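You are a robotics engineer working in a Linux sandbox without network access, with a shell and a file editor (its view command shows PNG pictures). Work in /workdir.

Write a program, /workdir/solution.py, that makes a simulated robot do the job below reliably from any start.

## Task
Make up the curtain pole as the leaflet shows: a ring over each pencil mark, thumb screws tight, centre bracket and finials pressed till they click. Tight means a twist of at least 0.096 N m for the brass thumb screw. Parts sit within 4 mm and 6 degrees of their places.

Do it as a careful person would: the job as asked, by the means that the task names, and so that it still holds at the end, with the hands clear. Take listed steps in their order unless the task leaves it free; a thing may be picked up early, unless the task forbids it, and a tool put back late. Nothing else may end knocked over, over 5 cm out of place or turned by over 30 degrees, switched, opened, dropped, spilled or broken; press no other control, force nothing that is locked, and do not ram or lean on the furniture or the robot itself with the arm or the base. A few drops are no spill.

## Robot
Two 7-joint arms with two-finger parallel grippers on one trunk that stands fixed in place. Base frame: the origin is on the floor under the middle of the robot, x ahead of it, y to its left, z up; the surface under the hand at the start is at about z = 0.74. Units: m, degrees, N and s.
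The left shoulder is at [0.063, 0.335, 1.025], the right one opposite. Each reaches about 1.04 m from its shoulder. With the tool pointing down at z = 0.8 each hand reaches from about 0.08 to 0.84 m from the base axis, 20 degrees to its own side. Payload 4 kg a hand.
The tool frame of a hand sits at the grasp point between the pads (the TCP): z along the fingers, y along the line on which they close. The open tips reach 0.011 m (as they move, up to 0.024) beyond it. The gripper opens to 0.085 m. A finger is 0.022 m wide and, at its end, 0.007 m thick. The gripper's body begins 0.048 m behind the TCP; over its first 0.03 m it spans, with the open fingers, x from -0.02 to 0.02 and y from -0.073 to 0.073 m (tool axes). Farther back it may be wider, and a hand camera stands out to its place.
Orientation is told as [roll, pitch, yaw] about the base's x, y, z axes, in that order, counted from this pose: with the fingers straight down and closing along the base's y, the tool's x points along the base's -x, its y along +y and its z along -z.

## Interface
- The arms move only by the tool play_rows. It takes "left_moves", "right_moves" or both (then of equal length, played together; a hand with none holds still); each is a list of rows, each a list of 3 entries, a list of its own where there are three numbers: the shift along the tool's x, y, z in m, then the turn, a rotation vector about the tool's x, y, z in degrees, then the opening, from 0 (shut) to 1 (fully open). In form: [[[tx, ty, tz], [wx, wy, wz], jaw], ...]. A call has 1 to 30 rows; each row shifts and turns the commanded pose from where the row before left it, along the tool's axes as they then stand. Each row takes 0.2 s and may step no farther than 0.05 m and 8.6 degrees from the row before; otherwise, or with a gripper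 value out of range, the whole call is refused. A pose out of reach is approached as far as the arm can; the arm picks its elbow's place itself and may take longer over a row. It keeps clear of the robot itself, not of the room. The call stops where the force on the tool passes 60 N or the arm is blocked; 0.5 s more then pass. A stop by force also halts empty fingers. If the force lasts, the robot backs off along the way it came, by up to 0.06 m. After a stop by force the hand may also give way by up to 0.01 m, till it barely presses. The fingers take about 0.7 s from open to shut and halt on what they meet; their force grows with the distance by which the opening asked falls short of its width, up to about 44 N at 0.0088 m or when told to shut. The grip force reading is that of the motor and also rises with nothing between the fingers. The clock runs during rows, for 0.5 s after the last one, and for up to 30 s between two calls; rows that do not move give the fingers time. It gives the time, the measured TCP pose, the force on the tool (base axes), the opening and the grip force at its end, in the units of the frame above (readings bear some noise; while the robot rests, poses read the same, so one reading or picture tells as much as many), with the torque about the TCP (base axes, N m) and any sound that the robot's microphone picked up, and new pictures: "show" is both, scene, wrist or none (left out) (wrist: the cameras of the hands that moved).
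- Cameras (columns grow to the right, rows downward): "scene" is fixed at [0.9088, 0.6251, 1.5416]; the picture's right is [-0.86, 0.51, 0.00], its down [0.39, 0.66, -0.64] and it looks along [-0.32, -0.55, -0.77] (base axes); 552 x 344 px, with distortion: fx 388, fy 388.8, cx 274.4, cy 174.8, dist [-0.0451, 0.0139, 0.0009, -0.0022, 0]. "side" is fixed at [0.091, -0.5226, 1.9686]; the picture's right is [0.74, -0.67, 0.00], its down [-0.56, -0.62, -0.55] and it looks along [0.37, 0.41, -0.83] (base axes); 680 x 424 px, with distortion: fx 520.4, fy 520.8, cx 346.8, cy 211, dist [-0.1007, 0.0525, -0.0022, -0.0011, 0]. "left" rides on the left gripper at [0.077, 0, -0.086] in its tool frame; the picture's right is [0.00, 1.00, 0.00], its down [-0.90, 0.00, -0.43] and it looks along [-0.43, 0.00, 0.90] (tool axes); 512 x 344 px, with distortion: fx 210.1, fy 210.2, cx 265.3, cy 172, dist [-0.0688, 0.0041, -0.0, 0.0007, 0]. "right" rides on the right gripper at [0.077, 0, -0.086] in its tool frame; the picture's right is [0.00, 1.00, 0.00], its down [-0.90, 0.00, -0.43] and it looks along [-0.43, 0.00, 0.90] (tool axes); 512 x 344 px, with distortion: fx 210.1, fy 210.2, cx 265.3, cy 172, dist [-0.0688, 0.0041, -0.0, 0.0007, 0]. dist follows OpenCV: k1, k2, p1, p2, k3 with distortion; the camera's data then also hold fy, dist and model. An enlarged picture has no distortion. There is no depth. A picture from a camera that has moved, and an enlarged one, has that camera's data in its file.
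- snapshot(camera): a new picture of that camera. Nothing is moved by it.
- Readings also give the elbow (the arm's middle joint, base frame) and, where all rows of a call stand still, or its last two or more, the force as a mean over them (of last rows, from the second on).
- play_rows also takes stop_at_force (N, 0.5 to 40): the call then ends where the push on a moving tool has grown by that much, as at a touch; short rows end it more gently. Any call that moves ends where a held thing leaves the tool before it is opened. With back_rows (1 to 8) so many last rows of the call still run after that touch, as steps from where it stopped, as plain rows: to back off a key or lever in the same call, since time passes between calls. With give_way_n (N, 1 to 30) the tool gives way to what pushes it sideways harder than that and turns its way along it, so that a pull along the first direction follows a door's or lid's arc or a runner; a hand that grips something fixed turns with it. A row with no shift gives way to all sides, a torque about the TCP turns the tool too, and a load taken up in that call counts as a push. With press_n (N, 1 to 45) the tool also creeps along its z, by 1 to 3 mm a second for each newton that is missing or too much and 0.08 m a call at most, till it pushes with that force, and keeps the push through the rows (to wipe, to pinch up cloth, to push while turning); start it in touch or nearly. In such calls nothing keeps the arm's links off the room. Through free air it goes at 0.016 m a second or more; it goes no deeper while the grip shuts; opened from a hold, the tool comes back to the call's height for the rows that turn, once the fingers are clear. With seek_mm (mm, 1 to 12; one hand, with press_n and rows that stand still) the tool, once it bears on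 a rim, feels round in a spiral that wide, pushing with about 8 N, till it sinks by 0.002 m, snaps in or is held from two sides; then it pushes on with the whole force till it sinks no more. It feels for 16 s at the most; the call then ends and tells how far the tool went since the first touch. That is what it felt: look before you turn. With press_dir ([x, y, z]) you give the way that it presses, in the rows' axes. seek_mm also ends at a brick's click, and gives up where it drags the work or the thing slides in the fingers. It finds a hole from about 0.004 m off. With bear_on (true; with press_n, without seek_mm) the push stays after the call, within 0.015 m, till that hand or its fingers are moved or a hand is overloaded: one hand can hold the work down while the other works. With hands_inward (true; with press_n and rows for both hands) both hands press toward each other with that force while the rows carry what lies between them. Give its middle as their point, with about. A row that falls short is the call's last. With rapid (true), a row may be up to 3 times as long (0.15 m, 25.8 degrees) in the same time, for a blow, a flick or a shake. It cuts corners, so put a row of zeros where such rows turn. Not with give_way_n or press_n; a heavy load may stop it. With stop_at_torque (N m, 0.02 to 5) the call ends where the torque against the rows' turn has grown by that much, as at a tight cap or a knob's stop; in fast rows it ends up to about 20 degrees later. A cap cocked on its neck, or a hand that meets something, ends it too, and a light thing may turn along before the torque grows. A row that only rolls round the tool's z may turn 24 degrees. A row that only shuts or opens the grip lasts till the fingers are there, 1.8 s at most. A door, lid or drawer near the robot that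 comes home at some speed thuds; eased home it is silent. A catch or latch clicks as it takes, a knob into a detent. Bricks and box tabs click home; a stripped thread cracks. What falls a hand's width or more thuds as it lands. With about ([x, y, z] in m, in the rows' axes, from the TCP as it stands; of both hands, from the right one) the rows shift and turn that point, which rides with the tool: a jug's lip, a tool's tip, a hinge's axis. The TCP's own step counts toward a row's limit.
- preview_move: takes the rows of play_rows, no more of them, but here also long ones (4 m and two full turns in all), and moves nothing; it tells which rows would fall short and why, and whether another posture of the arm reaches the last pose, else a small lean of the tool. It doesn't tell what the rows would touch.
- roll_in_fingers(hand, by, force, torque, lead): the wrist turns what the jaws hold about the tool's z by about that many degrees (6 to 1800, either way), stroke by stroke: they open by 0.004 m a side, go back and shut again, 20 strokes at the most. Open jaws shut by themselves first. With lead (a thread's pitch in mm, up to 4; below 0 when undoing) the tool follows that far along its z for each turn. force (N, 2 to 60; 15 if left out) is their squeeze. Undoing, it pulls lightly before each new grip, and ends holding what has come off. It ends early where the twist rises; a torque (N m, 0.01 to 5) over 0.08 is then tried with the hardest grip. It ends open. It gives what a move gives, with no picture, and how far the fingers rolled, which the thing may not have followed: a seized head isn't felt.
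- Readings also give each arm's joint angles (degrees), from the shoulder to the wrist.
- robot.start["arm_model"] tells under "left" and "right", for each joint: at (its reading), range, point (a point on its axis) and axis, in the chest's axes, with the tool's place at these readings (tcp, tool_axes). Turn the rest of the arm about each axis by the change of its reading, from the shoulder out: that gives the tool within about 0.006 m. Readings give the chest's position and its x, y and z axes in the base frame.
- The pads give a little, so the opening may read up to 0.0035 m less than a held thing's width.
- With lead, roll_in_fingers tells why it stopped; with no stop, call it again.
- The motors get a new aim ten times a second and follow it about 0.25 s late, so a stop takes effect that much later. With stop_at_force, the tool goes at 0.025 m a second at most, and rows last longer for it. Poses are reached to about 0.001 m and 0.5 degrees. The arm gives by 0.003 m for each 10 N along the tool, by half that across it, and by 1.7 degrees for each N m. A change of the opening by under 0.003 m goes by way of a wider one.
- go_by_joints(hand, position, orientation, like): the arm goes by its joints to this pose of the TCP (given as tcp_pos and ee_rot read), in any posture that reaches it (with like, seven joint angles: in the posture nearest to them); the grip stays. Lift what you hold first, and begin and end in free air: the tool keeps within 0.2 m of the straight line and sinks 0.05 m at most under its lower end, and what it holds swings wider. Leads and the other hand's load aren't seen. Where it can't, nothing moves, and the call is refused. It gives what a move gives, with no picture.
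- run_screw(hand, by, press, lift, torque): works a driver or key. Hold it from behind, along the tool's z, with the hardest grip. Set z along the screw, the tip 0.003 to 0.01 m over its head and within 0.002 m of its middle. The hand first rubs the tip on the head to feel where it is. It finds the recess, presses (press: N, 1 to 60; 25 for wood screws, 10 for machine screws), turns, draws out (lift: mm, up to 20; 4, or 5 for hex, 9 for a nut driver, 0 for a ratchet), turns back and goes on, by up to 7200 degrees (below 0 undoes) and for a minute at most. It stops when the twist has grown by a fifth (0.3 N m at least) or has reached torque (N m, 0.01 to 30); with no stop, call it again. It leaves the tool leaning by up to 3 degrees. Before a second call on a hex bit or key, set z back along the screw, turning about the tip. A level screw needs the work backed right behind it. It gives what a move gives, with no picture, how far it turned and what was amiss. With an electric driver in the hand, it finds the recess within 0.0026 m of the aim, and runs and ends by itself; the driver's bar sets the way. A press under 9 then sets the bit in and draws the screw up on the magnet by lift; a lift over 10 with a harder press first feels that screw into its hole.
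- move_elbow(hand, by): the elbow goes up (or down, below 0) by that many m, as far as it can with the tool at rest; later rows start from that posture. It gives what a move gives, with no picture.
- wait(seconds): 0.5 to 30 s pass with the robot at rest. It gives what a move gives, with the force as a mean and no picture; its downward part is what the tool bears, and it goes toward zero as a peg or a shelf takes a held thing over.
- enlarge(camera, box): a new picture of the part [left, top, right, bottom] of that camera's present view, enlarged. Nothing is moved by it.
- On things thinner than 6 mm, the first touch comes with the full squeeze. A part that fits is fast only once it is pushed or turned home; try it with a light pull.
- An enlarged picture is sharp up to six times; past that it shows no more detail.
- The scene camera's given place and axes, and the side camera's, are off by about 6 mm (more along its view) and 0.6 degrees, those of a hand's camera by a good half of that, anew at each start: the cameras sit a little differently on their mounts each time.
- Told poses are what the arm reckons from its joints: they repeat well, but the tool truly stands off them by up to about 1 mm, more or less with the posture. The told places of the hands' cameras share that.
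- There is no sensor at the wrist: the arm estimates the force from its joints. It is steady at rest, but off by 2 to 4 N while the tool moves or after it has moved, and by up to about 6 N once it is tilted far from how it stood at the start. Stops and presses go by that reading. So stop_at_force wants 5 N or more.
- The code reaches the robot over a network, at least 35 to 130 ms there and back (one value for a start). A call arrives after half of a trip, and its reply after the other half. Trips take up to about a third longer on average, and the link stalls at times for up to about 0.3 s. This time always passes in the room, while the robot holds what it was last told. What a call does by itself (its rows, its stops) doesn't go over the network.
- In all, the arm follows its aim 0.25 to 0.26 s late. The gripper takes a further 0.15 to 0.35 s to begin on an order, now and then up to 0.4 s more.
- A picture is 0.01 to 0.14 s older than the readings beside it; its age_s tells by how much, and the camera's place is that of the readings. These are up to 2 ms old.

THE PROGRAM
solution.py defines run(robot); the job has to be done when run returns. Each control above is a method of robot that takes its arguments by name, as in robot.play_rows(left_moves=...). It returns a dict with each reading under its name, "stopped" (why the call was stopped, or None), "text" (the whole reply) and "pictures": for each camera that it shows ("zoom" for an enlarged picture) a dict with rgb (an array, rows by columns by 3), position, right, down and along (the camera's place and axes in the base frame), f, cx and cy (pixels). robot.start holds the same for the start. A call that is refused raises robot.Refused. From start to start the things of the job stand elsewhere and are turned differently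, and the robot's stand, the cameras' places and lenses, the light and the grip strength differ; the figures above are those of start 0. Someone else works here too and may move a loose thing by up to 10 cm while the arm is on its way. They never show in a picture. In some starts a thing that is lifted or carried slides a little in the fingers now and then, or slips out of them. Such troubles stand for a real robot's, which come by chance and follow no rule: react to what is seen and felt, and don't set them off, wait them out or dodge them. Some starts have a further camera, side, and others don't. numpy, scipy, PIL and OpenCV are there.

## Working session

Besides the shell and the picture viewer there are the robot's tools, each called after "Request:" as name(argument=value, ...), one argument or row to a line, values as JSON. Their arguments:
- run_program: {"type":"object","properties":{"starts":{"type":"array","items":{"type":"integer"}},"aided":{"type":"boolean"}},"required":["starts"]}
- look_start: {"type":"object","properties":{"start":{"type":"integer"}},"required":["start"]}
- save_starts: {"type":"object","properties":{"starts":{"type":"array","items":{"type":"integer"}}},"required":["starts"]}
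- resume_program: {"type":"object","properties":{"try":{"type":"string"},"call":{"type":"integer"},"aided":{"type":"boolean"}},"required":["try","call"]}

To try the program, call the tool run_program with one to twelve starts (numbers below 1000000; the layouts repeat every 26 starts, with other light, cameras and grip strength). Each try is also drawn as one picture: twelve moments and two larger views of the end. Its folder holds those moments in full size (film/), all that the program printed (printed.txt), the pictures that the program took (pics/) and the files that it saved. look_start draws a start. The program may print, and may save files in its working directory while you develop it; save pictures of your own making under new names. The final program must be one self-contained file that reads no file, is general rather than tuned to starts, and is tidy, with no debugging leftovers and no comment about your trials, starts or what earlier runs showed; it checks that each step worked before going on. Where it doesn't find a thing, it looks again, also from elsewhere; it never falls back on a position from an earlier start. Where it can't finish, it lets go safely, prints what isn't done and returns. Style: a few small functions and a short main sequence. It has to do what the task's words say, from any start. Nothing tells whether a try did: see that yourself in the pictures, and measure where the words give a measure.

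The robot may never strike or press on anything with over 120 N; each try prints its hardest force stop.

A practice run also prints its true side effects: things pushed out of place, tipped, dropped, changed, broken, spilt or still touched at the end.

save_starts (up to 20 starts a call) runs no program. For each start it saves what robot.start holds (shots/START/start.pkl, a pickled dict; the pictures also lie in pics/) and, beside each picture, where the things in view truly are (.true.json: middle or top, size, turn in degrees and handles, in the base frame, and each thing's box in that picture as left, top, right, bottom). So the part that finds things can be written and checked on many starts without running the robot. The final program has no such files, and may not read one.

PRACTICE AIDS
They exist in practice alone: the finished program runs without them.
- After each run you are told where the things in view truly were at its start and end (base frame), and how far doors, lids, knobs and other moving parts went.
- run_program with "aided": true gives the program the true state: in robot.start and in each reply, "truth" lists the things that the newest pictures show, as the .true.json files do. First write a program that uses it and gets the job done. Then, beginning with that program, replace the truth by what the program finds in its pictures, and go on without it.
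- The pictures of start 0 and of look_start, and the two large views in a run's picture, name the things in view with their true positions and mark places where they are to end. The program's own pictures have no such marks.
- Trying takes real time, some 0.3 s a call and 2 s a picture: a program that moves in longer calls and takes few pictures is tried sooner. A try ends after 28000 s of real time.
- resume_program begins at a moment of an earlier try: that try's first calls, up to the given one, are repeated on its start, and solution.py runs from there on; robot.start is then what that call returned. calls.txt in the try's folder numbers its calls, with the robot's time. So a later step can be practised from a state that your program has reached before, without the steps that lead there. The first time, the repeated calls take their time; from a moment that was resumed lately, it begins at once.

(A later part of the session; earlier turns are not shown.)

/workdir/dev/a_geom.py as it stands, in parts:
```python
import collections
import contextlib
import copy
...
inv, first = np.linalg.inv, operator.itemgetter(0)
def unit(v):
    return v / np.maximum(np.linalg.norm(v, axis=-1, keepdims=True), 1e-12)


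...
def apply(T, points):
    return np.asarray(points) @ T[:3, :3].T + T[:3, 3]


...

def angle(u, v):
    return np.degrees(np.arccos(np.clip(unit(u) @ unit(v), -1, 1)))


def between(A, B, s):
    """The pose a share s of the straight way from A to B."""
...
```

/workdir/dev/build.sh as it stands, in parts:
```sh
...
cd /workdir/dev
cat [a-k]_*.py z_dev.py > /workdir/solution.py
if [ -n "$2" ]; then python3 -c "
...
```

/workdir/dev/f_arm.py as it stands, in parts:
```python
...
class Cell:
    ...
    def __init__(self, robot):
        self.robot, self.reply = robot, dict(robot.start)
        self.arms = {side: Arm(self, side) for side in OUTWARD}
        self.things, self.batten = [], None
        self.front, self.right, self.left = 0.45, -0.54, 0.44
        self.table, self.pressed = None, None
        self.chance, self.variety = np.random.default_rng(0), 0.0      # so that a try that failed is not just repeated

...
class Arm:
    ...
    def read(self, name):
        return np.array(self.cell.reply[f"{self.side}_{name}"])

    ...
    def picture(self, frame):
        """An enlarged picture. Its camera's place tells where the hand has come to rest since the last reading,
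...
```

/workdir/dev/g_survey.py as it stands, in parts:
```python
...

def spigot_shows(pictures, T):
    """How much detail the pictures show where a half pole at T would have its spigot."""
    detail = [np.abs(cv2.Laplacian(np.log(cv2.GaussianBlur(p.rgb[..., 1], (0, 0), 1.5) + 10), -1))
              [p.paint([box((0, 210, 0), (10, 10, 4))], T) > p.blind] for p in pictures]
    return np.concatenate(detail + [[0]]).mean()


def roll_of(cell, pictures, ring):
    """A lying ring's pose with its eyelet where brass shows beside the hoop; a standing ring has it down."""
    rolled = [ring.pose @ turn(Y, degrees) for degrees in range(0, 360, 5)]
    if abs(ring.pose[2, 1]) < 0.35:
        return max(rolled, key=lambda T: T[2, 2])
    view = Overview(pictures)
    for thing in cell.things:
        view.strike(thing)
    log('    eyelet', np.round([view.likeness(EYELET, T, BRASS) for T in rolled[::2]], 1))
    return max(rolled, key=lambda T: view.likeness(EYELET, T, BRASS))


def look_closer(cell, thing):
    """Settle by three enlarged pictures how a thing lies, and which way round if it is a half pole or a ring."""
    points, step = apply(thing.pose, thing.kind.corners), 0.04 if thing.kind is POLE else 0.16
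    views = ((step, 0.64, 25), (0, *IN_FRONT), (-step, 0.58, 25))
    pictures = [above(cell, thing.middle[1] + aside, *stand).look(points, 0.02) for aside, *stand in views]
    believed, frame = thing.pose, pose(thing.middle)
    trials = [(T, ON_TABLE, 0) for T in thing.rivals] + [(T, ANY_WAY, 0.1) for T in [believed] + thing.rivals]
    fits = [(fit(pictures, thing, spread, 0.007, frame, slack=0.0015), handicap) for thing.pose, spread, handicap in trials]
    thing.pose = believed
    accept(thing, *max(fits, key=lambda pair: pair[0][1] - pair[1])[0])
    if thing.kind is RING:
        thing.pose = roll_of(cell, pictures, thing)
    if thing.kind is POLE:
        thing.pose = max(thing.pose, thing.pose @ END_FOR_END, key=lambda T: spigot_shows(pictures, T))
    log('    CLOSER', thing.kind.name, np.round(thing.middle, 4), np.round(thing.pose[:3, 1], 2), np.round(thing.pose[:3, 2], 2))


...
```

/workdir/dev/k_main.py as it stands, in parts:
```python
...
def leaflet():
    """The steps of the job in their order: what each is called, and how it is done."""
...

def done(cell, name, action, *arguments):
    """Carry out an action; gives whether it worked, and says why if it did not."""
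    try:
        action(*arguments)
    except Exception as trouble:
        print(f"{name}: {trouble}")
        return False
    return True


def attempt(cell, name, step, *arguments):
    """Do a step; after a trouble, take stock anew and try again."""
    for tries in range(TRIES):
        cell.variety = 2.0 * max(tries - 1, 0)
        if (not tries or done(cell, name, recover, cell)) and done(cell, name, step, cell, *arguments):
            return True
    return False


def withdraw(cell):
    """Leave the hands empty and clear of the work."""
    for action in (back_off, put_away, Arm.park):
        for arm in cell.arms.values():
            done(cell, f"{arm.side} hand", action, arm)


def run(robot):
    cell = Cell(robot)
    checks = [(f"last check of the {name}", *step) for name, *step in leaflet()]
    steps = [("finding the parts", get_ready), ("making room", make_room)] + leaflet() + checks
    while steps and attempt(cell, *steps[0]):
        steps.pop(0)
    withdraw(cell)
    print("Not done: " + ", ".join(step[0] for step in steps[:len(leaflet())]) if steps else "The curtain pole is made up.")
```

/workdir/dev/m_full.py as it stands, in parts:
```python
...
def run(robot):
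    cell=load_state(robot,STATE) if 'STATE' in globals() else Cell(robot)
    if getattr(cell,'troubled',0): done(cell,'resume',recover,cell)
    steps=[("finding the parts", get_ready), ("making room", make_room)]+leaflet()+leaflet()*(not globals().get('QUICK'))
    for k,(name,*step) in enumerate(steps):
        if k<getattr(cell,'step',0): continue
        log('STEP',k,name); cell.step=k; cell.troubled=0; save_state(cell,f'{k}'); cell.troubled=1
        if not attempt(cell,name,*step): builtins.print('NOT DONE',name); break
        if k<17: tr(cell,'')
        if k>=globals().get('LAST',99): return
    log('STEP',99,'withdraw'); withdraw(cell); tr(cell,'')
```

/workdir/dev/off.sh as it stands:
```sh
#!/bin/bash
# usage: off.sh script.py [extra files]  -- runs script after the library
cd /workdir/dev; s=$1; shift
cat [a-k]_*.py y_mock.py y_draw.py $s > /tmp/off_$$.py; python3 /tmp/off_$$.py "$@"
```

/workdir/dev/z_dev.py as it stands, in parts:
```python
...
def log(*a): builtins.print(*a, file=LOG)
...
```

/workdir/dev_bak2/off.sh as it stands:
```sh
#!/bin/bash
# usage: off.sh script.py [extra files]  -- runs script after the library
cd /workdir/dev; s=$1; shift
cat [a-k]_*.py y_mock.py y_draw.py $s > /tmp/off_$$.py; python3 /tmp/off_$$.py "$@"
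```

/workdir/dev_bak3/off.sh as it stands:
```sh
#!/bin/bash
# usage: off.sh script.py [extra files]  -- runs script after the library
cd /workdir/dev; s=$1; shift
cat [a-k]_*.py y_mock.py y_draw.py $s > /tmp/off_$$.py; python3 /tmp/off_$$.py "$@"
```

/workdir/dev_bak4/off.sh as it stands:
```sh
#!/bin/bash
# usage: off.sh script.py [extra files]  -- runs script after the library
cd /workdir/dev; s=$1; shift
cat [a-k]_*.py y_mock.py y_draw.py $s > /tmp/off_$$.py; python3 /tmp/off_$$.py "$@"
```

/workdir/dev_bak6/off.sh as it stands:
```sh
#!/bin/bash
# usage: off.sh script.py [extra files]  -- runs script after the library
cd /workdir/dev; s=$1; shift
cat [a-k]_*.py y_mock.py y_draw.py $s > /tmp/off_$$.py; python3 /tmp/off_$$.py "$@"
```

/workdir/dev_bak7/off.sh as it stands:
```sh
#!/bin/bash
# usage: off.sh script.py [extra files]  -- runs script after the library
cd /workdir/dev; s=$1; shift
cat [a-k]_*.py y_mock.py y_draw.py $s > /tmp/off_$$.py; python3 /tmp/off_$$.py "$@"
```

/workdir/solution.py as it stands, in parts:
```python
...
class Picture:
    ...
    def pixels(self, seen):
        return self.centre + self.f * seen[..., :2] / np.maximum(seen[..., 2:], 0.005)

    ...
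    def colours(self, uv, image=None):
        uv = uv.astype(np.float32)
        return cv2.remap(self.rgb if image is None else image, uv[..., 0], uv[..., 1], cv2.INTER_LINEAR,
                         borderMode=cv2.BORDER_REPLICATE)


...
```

```bash
cd /workdir/dev; sed -i 's/np.linspace(0.205, 0.213, 9)/np.linspace(0.207, 0.214, 8)/; s/<1.6: print/<3: print/' y_dir3.txt; OMP_NUM_THREADS=1 ./off.sh y_dir3.txt; cat /tmp/seq.out | tail -n +15 | cut -c1-260
```

```text
1 [26.6  0.8 43.1 29.4  9.9  0.9 35.1 40.6  1. ] [52.5  1.3 80.2 59.7 62.8 16.3 60.6 78.1 12.5]
2 [22.3  0.8 28.6 23.5 14.7  0.9 26.5 29.1  0.9] [21.9  1.7 28.7 23.5 24.6  4.9 28.1 28.7  2.3]
3 [18.4  0.6 40.7 23.8 11.4  0.9 30.2 37.1  0.9] [35.2  0.3 43.4 28.9 56.2  1.4 55.8 47.8  1.8]
4 [ 3.2  0.7 32.3  5.9  2.4  0.8 29.7 30.6  0.8] [24.3  1.4 33.8 21.5 20.5  4.2 35.  33.9  2.3]
12 [ 5.3  1.1 66.6 14.   3.5  1.1 67.5 62.4  1.4] [112.7   1.5 133.2  83.7  80.4   2.2 161.4 153.    2.5]
15 [ 6.1  1.2 34.6 13.9  3.7  1.  42.6 27.8  1.5] [39.1  1.8 33.7 51.3 30.8  2.  34.4 32.2  1.8]
17 [2.4 1.1 1.7 2.1 2.7 1.3 1.7 2.6 1.2] [42.2  2.3  4.8  7.6 17.   3.7  4.5  7.3  3.8]
18 [3.3 0.9 2.  2.5 3.5 1.2 1.9 2.9 1.2] [22.1  2.   7.4  6.4 33.6  1.8  4.6  7.5  2.7]
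19 [ 2.2  0.9 18.   2.4  2.   0.9  8.6  7.6  0.9] [ 7.5  2.6 39.4 55.1  6.3  3.2 34.6 41.2  3.2]
20 [ 9.   0.8 13.1 10.5  6.5  0.9 12.8 14.3  0.9] [ 8.   1.7 11.   7.6  8.2  5.9  8.6 14.3  4.1]
21 [ 5.7  1.3 51.5 12.3  3.5  1.6 51.  57.   1.3] [121.4   1.9  76.  121.5 113.4   3.6 125.1  84.8   3.8]
22 [ 5.4  0.9 25.8 12.8  3.6  1.  23.4 26.4  0.9] [19.7  1.6 25.5 17.7 21.4  2.8 23.5 27.2  2.2]
23 [10.3  1.  46.9 24.   6.3  1.1 47.2 46.5  1.2] [27.2  2.4 15.2 28.6 30.   4.  15.9 14.8  3.9]
24 [ 8.2  0.9 26.5 15.   5.2  0.9 28.5 26.   1.2] [12.5  1.8 17.7 11.9 14.2  2.4 18.  16.6  3.3]
25 [ 4.7  0.9 52.1  9.5  3.4  1.  51.2 49.9  1. ] [43.8  1.2 45.6 31.3 44.4  1.9 52.2 49.2  1.9]
26 [ 5.8  0.8 20.5  8.4  3.6  0.9 22.  19.2  1. ] [67.   2.1 71.4 47.2 67.   2.9 83.3 64.4  3.7]
27 [2.  0.9 1.5 1.9 2.1 1.1 1.7 1.8 1. ] [ 5.9  1.5  5.   5.  27.2  2.4  5.9  5.5  2.4]
28 [ 9.9  0.8 11.   9.8  8.2  0.9 12.2 11.5  0.9] [10.7  2.2  8.8 10.   9.5  5.6  9.5 11.6  3.8]
29 [ 5.6  1.3 50.2 14.2  3.1  1.5 50.5 55.   1.3] [112.7   2.1  66.5 111.2 102.7   3.   97.5  89.6   2.7]
30 [ 6.   0.9 26.9 11.6  3.9  1.  25.4 28.4  1. ] [18.5  1.4 20.9 15.  20.1  2.4 20.3 18.3  2.1]
32 [ 7.9  1.  27.1 12.7  4.9  1.  27.2 25.4  1.3] [15.6  1.2 18.8 12.8 14.8  1.6 19.5 19.6  2.3]
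33 [ 9.5  1.2 44.9 18.   5.7  1.5 49.7 47.   1.5] [48.7  2.6 33.3 47.8 49.4  6.6 44.6 42.   5.3]
34 [ 5.9  0.8 34.8 12.5  3.5  0.9 34.9 33.5  1. ] [19.8  2.  28.2 19.3 19.7  2.7 25.9 21.4  3.1]
35 [ 8.5  0.9 46.8 25.9  4.6  1.  49.4 48.3  1.1] [ 57.7   1.2  94.   60.   65.3   2.7 118.  135.5   3.7]
37 [ 4.2  0.9 28.2  7.7  2.6  1.  27.7 29.3  1.1] [71.7  1.8 62.2 71.2 69.2  2.6 65.1 76.3  3.4]
38 [ 7.2  0.9 31.9 12.3  4.8  1.  29.9 32.7  1. ] [18.   1.9 28.6 17.1 18.3  3.4 26.5 24.3  3.1]
39 [10.9  1.1 41.4 21.8  7.2  1.3 43.6 41.4  1.5] [16.2  2.8 26.1 16.7 22.3  4.4 32.1 25.   4.5]
40 [ 6.8  0.9 47.2 16.1  4.3  1.  47.  48.3  1. ] [ 96.8   1.5 126.2  58.7  84.6   2.8  97.2 103.5   2.9]
41 [ 5.3  0.9 21.5  9.6  3.7  0.9 23.6 21.1  1. ] [52.6  2.1 85.1 53.6 51.2  3.4 56.8 67.3  3.5]
42 [2.  0.9 1.6 1.9 2.2 1.1 1.8 1.8 1. ] [ 7.   1.4  5.6  4.7 19.1  3.3  5.   5.3  2.3]
43 [ 7.   0.8 27.8 12.   4.5  1.  24.9 27.7  1. ] [20.   2.4 34.  21.5 21.9  4.3 32.9 34.1  4.1]
45 [ 5.3  0.8 29.1 11.9  3.2  0.7 31.9 26.8  0.9] [30.1  2.3 44.  32.8 29.6  3.4 41.3 43.8  3.7]
46 [ 8.7  1.2 44.5 22.3  4.6  1.1 49.8 43.2  1.4] [ 66.6   1.8 130.3 100.5  68.7   3.3 122.3 124.4   2.9]
47 [ 7.7  0.8 35.8 20.4  4.7  0.9 37.4 33.8  0.9] [38.8  2.1 56.3 34.  39.   3.2 58.7 53.3  3.6]
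48 [ 4.5  0.8 35.6  8.   2.9  0.9 32.3 34.4  0.9] [34.6  1.2 58.5 26.3 37.9  2.1 50.9 73.8  1.9]
50 [ 7.2  0.9 40.2 11.6  4.1  1.1 38.3 45.1  1. ] [33.1  0.9 43.  33.8 38.   2.5 46.6 40.1  2.4]
51 [ 6.3  0.8 26.6 12.3  3.9  0.9 24.3 28.7  0.9] [20.3  2.3 38.4 20.8 25.5  3.5 29.4 25.   3.9]
52 [ 9.2  1.  33.8 18.5  6.2  1.2 37.4 32.2  1.2] [19.4  2.1 43.4 18.  19.2  2.8 49.  44.1  2.7]
53 [ 5.1  0.7 29.4 13.2  3.3  0.7 31.9 27.5  0.9] [36.8  2.1 37.3 34.9 28.5  3.5 43.4 37.7  3.9]
54 [ 8.6  1.2 45.8 22.5  4.8  1.  52.5 45.3  1.4] [ 56.8   1.9 150.4  86.4  60.7   4.3 120.5 112.7   3.8]
55 [ 8.1  0.8 31.6 19.1  4.8  1.  33.9 29.9  0.9] [45.4  2.1 59.9 29.6 36.6  3.8 66.8 61.8  3.7]
56 [ 5.   0.8 36.6  9.4  3.1  0.9 34.5 35.9  0.9] [38.6  1.1 55.5 27.6 40.1  2.9 42.3 53.1  2.2]
58 [ 6.4  0.8 42.7 15.   3.8  1.  40.3 46.5  0.9] [36.4  1.1 43.6 34.3 34.4  1.7 39.9 47.4  1.2]
59 [ 5.2  0.8 27.8 11.5  3.2  0.8 27.4 29.6  0.9] [36.2  1.6 47.3 30.  36.6  2.8 57.6 44.3  2.6]
60 [15.3  1.1 32.1 24.7  8.   1.2 35.5 30.8  1.4] [30.   2.4 43.5 30.8 20.7  4.2 45.5 49.3  5.5]
61 [ 3.8  0.7 18.6  7.2  2.9  0.8 20.9 18.3  0.9] [31.   2.1 33.8 29.6 29.6  3.3 42.4 30.9  3.1]
62 [ 9.3  1.2 30.  19.   5.4  1.2 34.2 28.1  1.6] [56.1  2.2 78.9 56.4 65.7  4.6 86.4 67.6  5. ]
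63 [ 4.5  0.8 18.8  7.5  3.2  0.9 19.9 18.   1. ] [29.2  2.3 31.4 26.6 30.   3.5 28.2 28.2  3.8]
64 [ 7.3  1.2 34.4 13.4  4.4  1.1 36.6 31.3  1.5] [ 44.8   1.9 125.7  61.6  64.4   3.3  81.5  89.4   3.3]
65 [ 3.6  0.7 16.6  6.3  2.5  0.7 17.  18.1  0.7] [ 5.   1.4  9.   4.7  5.2  2.4  3.8 12.1  2.4]
66 [ 7.6  1.2 58.2 26.1  3.9  1.5 57.3 64.9  1.3] [137.9   2.5  65.5 108.  150.4   5.3 100.8  83.4   3.7]
67 [14.3  0.8 16.7 14.2 11.   0.8 17.  16.7  1. ] [40.2  3.  51.2 37.4 38.6 15.6 49.3 51.2 22.3]
68 [ 4.5  1.1 42.6 10.4  2.8  1.1 42.  38.2  1.4] [86.9  1.6 90.2 97.1 82.7  1.9 99.9 86.7  2. ]
70 [ 4.1  1.1 40.5  9.3  2.7  1.1 42.5 36.   1.3] [ 73.3   1.5  90.3  62.5  58.9   2.  121.2  92.8   2. ]
72 [ 4.5  1.2 41.5 10.   2.8  1.2 42.8 36.6  1.5] [ 88.2   1.3  98.1  69.7  72.2   2.1 107.8 104.7   2.2]
74 [ 4.6  1.2 43.5 11.   2.9  1.2 44.7 39.6  1.5] [ 70.    1.7  87.2  64.   87.3   2.2 129.6  93.    2.3]
76 [ 3.5  0.7 65.3  6.1  2.7  0.8 60.9 53.4  0.9] [ 69.1   1.  124.2  65.   46.8   1.5 138.4 148.2   1.4]
77 [0.8 0.6 1.4 0.8 0.8 0.6 1.3 1.2 0.7] [2.5 0.8 8.6 1.9 2.9 1.1 4.3 5.3 1.1]
78 [ 7.5  1.  41.8 19.2  4.6  1.2 40.4 44.   1.2] [45.8  2.4 65.5 51.2 44.8  3.6 66.3 82.   3. ]
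79 [ 6.1  0.9 32.2 14.   3.8  1.  29.7 32.2  1. ] [16.7  1.5 30.2 16.5 18.3  2.8 30.  28.2  2.5]
80 [ 6.4  0.9 57.2 11.7  4.   1.  57.6 52.   1.1] [ 9.1  1.5 43.1  9.   8.6  2.6 14.9 43.7  3.7]
81 [ 5.5  0.9 40.2 12.   3.6  1.  43.  41.2  1. ] [43.1  2.2 55.5 38.2 41.3  3.7 58.2 51.2  3. ]
82 [ 5.7  0.9 54.7 17.8  3.5  0.9 60.1 50.8  1. ] [62.2  1.8 51.2 51.6 55.2  2.1 51.6 57.4  2.2]
83 [ 4.4  0.8 32.   7.9  3.   1.  28.2 33.8  0.8] [19.1  2.  40.1 19.5 19.9  2.6 30.7 35.   2.3]
84 [ 8.2  0.9 44.8 22.5  4.4  0.9 51.4 39.5  1.2] [13.7  1.7 17.1 13.9 14.7  2.2 19.1 14.4  3.2]
85 [ 3.1  0.8 38.3  5.   2.2  0.9 35.2 40.5  0.9] [36.5  1.7 59.7 30.  47.9  2.9 83.  52.5  2.7]
96 [ 5.5  0.7 23.4  9.5  3.7  0.8 24.7 23.1  0.9] [43.4  2.1 54.3 45.  37.   3.8 55.5 59.4  3.4]
97 [ 5.   0.8 33.9 11.7  3.1  0.9 35.3 30.9  1. ] [51.2  1.3 66.8 54.  52.8  2.5 60.1 63.4  2.1]
98 [ 6.8  0.8 24.3 11.7  4.6  0.8 25.6 24.9  0.9] [38.2  2.9 56.  35.1 36.4  4.7 52.3 57.4  3.7]
{'old': np.int64(148), 'new': np.int64(4)} 747
14 13s ceR0:0 haL1:1 <-24 20> haR1:1 <24 20> thR0:0 thR0:0 riL3:3 riL4:3 riL4:2 riR4:2 riR4:3 riR4:2 enL0:6 enR2:11 fiL1:0 <-24 20> fiR1:1 <23 50>
15 13s ceR0:0 haL1:1 <-24 20> haR1:1 <24 35> thL0:0 thL0:1 riL3:3 riL3:3 riL3:4 riR3:3 riR3:5 riR0:5 enR3:26>[ 0.66 -0.22] [down end r3] enL0:4 enR0:7 fiL2:1 <-24 20> fiR0:0 <23 50>
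16 10s ceR0:0 haL1:1 <-24 20> haR1:1 <24 20> thR0:0 thR0:0 riL3:3 riL3:3 riL4:3 riR4:2 riR4:3 riR3:3 enL0:5 enR0:5 fiL0:0 <-24 20> fiR1:1 <23 50>
17 11s ceR0:0 haL1:1 <-24 20> haR1:1 <24 20> thL0:0 thL2:1 riL4:2 riL4:3 riL4:3 riR3:3 riR0:6 riR0:7 enL1:4 enR0:5 fiL1:0 <-24 35> fiR2:1 <23 50>
18 13s ceR0:1 haL1:1 <-24 0> haR1:1 <24 35> thR0:0 thR0:0 riL3:3 riL3:3 riL3:3 riR3:3 riR3:4 riR0:6 enL0:7 enL0:24>[0.7  0.08] [down end l0] enR1:4 fiL2:1 <-24 20> fiR0:0 <23 50>
19 11s ceR0:0 haL1:1 <-24 20> haR1:1 <24 20> thL0:0 thL0:0 riL4:3 riL4:3 riL4:3 riR2:6 riR0:9 riL4:24>[0.6 0.2] [down rin l4] riR4:2 enL1:4 enR6:10 fiL1:0 <-24 20> fiR1:1 <23 50>
20 16s ceR4:7 haL1:1 <-24 20> haR1:1 <24 20> thL0:0 thR0:0 riL4:3 riL4:2 riL4:3 riR4:2 riR4:3 riR4:2 enR3:27>[ 0.68 -0.1 ] [down end r3] enL0:6 enR1:4 fiL2:1 <-24 20> fiR0:0 <24 50>
21 13s ceR0:0 haL1:1 <-24 20> haR1:1 <24 20> thR0:0 thL0:0 riL4:2 riL4:2 riL4:3 riR3:5 riR0:6 riR1:7 enL1:4 enR0:8 fiL2:1 <-24 20> fiR1:1 <23 50>
22 14s ceR0:0 haL1:1 <-24 20> haR3:2 <24 20> thR0:0 thR0:1 riL3:3 riL3:4 riL3:4 riR3:3 riR2:5 riR0:7 enL2:8 enR3:26>[ 0.64 -0.24] [down end r3] enR0:5 fiL1:1 <-24 35> fiR3:1 <23 50>
23 15s ceR0:0 haL1:1 <-24 20> haR0:1 <24 20> thR0:0 thL0:0 riL3:3 riL3:4 riL4:3 riR0:6 riL4:25>[0.61 0.19] [down rin l4] riR4:3 riL4:24>[0.61 0.19] [down rin l4] riR4:3 enL2:10 enR0:7 fiL2:1 <-24 20> fiR2:1 <23 50>
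```

```bash
cd /workdir/dev; python3 - <<'EOF'
import re
def sub(f,a,b):
    s=open(f).read(); assert s.count(a)==1,(f,a,s.count(a)); open(f,'w').write(s.replace(a,b))
s=open('g_survey.py').read()
a=s.index('def spigot_shows'); b=s.index('def roll_of')
s=s[:a]+'''def spigot_shows(picture, T):
    """How plainly a picture shows both edges of the spigot that a half pole at T would have."""
    across = unit(np.cross(Y, apply(inv(picture.view @ T), (0, 0, 0))))
    points = np.arange(-0.009, 0.0091, 0.0005)[:, None] * across + np.linspace(0.205, 0.213, 9)[:, None, None] * Y
    level = np.log(picture.colours(picture.pixels(apply(picture.view @ T, points))) + 10).mean(0)
    edges, width = np.abs(level[4:] - level[:-4]).sum(1), 19
    return np.minimum(edges[width:], edges[:-width]).max()


'''+s[b:]
open('g_survey.py','w').write(s)
sub('g_survey.py',"key=lambda T: spigot_shows(pictures, T))","key=lambda T: sum(spigot_shows(p, T) for p in pictures))")
sub('a_geom.py','''def angle(u, v):
    return np.degrees(np.arccos(np.clip(unit(u) @ unit(v), -1, 1)))


''','')
sub('a_geom.py','import collections\n','''"""Makes up the curtain pole on its batten, in the order of the leaflet.

The hand cameras find every part by fitting a model of its outline to enlarged pictures. Each step takes a part,
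sees how it sits in the fingers, brings it to its place, and then looks at the result. After any trouble the hands
back off, the whole table is searched anew from many places, and the step is tried again.
"""
import collections
''')
sub('k_main.py','def done(cell, name, action, *arguments):','def done(name, action, *arguments):')
sub('k_main.py','if (not tries or done(cell, name, recover, cell)) and done(cell, name, step, cell, *arguments):','if (not tries or done(name, recover, cell)) and done(name, step, cell, *arguments):')
sub('k_main.py','done(cell, f"{arm.side} hand", action, arm)','done(f"{arm.side} hand", action, arm)')
sub('k_main.py','''", ".join(step[0] for step in steps[:len(leaflet())]) if''','''", ".join(name for name, *_ in steps) if''')
sub('z_dev.py','def done(cell, name, action, *arguments):\n','def done(name, action, *arguments):\n    cell = arguments[0] if isinstance(arguments[0], Cell) else arguments[0].cell\n')
sub('m_full.py',"done(cell,'resume'","done('resume'")
sub('f_arm.py',"self.front, self.right, self.left = 0.45, -0.54, 0.44\n","self.front, self.right, self.left = 0.45, -0.54, 0.44       # the hands keep within these until the table is seen\n")
EOF
grep -n "done(cell" m_*.py y_*.txt | head; grep -n "angle(" [a-k]_*.py y_seq.txt y_mock.py z_dev.py m_full.py | head
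cat > final.sh <<'EOF'
#!/bin/bash
cd /workdir/dev
cat [a-k]_*.py | grep -vE '^\s*log\(' > /workdir/solution.py
python3 -m py_compile /workdir/solution.py
EOF
chmod +x final.sh; ./final.sh; wc /workdir/solution.py
python3 - <<'EOF'
import ast,re,collections,builtins
s=open('/workdir/solution.py').read(); t=ast.parse(s)
words=collections.Counter(re.findall(r'[A-Za-z_]\w*',s))
names=set()
for n in ast.walk(t):
    if isinstance(n,(ast.FunctionDef,ast.ClassDef)): names.add(n.name)
    if isinstance(n,ast.Name) and isinstance(n.ctx,ast.Store): names.add(n.id)
    if isinstance(n,ast.Attribute) and isinstance(n.ctx,ast.Store): names.add(n.attr)
    if isinstance(n,ast.arg): names.add(n.arg)
    if isinstance(n,(ast.Import,ast.ImportFrom)): names|={a.asname or a.name for a in n.names}
print('once:',[n for n in names if words[n]<2])
loads={n.id for n in ast.walk(t) if isinstance(n,ast.Name) and isinstance(n.ctx,ast.Load)}
print('undefined:',[n for n in loads if n not in names and not hasattr(builtins,n)])
for f in ast.walk(t):
    if isinstance(f,ast.FunctionDef):
        st={n.id for n in ast.walk(f) if isinstance(n,ast.Name) and isinstance(n.ctx,ast.Store)}|{a.arg for a in f.args.args}
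        ld={n.id for n in ast.walk(f) if isinstance(n,ast.Name) and isinstance(n.ctx,ast.Load)}
        if st-ld-{'_','self'}: print(f.name,st-ld)
for i,l in enumerate(s.split('\n')):
    if len(l)>120: print(i+1,len(l),l.strip()[:70])
EOF
tail -3 /tmp/seq.out | cut -c1-250
```

```text
m_full.py:1:def done(cell, name, action, *arguments):
m_full.py:27:    if getattr(cell,'troubled',0): done(cell,'resume',recover,cell)
m_quick.py:2:def done(cell, name, action, *arguments):
m_quick.py:28:    if getattr(cell,'troubled',0): done(cell,'resume',recover,cell)
m_ring.py:2:def done(cell, name, action, *arguments):
m_slip.py:33:    if getattr(cell,'troubled',0): done(cell,'resume',recover,cell)
i_steps.py:243:    return np.degrees(np.angle(np.sum(level * ~picture.under(picture.blind, uv) * np.exp(1j * FLUTES * a))))
y_seq.txt:13:    r=_bt(arm,points,d,b); L=inv(arm.cell.batten.pose)@r[0]; OUT.append(f'<{L[1,3]*100:.0f} {angle(L[:3,2],-Z):.0f}>'); return r
  2220  13955 107671 /workdir/solution.py
once: []
undefined: ['trouble']
378 123 in the given frame. Gives the pose, the share of the outline that agre
477 126 [(WARM, [lathe((0, 0, 0), Z, (10, 9.9), (21.5, 9.9), (22, 9.4)), lathe
487 127 CRADLE = Kind("pole cradle", [(WARM, [box((0, 0, 3), (88, 132, 6))] + 
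508 130 POLE.perches = [shift(z=z) @ turn(X, tilt) for z, tilt in ((0.022, 8),
645 121 out = np.abs(balls[:, :3] @ np.swapaxes(frames[near, :3, :3], 1, 2) + 
679 128 return pose(self.read("tcp_pos"), Rotation.from_euler("xyz", self.read
734 125 return np.append(gaps_to(obstacles, balls), (cdist(big[:, :3], others[
752 134 vias = (start + end) / 2 + np.linspace(0, 1, 150)[:, None] * (scatter 
1047 123 """How far each pixel shows anything, black metal, brass, thin wire or
1098 123 sums = np.array([sum(self.level(p, image, k) for p, image in zip(self.
1119 123 return [standing(*places_of(cell), TABLE, yaw) @ rest @ pose(-kind.mid
1123 121 """The same for a thing that lies any way at all: many poses at random
1156 129 best, T = max((self.refined(kind, self.guesses(kind, rest, filled, sta
1224 124 fits = [(fit(pictures, thing, spread, 0.007, frame, slack=0.0015), han
1299 121 return [shift(z=0.04) @ tools[0]] + tools + [tools[-1] @ shift(z=-0.06
1304 129 return turned[(heights[:, 2] < -0.15) & (heights[:, 3] + (heights[:, :
1326 134 CENTRE.waists = [(shift(z=0.068), 0.072), (shift(z=0.068) @ ACROSS, 0.
1344 132 END.waists = [(shift(z=0.031), 0.014), (shift(z=0.031) @ ACROSS, 0.014
1412 122 places = [[standing(x, y, TABLE, yaw) @ rest @ shift(*-kind.middle) fo
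1630 122 """After a trouble: free both hands, see anew where everything is, set
1645 130 return [T @ Grip((0, 0, 0), heading, lean, 0, 0, -0.009 * (lean > 0)).
1649 122 """Shifts by which a lying part can slide or roll without meeting anyt
1703 125 """The load may sit in the fingers otherwise than was planned: the han
1870 122 return abs(error[1]) < 0.003 and np.linalg.norm(error) < 0.007 and (de
1989 128 choices = [(arm, heading, grip) for arm in cell.arms.values() for head
23 15s ceR0:0 haL1:1 <-24 20> haR0:1 <24 20> thR0:0 thL0:0 riL3:3 riL3:4 riL4:3 riR0:6 riL4:25>[0.61 0.19] [down rin l4] riR4:3 riL4:24>[0.61 0.19] [down rin l4] riR4:3 enL2:10 enR0:7 fiL2:1 <-24 20> fiR2:1 <23 50>
24 17s ceR1:2 haL1:1 <-24 35> haR1:1 <24 20> thL0:0 thL0:0 riL3:3 riL3:4 riL4:2 riR0:6 riR1:13 riL4:25>[0.61 0.19] [down rin l4] riR3:3 enL0:5 enR0:5 fiL2:1 <-24 35> fiR2:1 <23 50>
25 15s ceL0:0 haL1:1 <-24 20> haR2:1 <24 20> thR0:0 thL0:0 riL4:3 riL4:3 riL4:3 riR3:3 riR2:5 riR0:7 enL1:5 enR0:7 fiL2:1 <-24 20> fiR0:1 <23 50>Traceback (most recent call last):
  File "<stdin>", line 35, in <module>
  File "<stdin>", line 3, in sub
AssertionError: ('z_dev.py', 'def done(cell, name, action, *arguments):\n', 0)
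```

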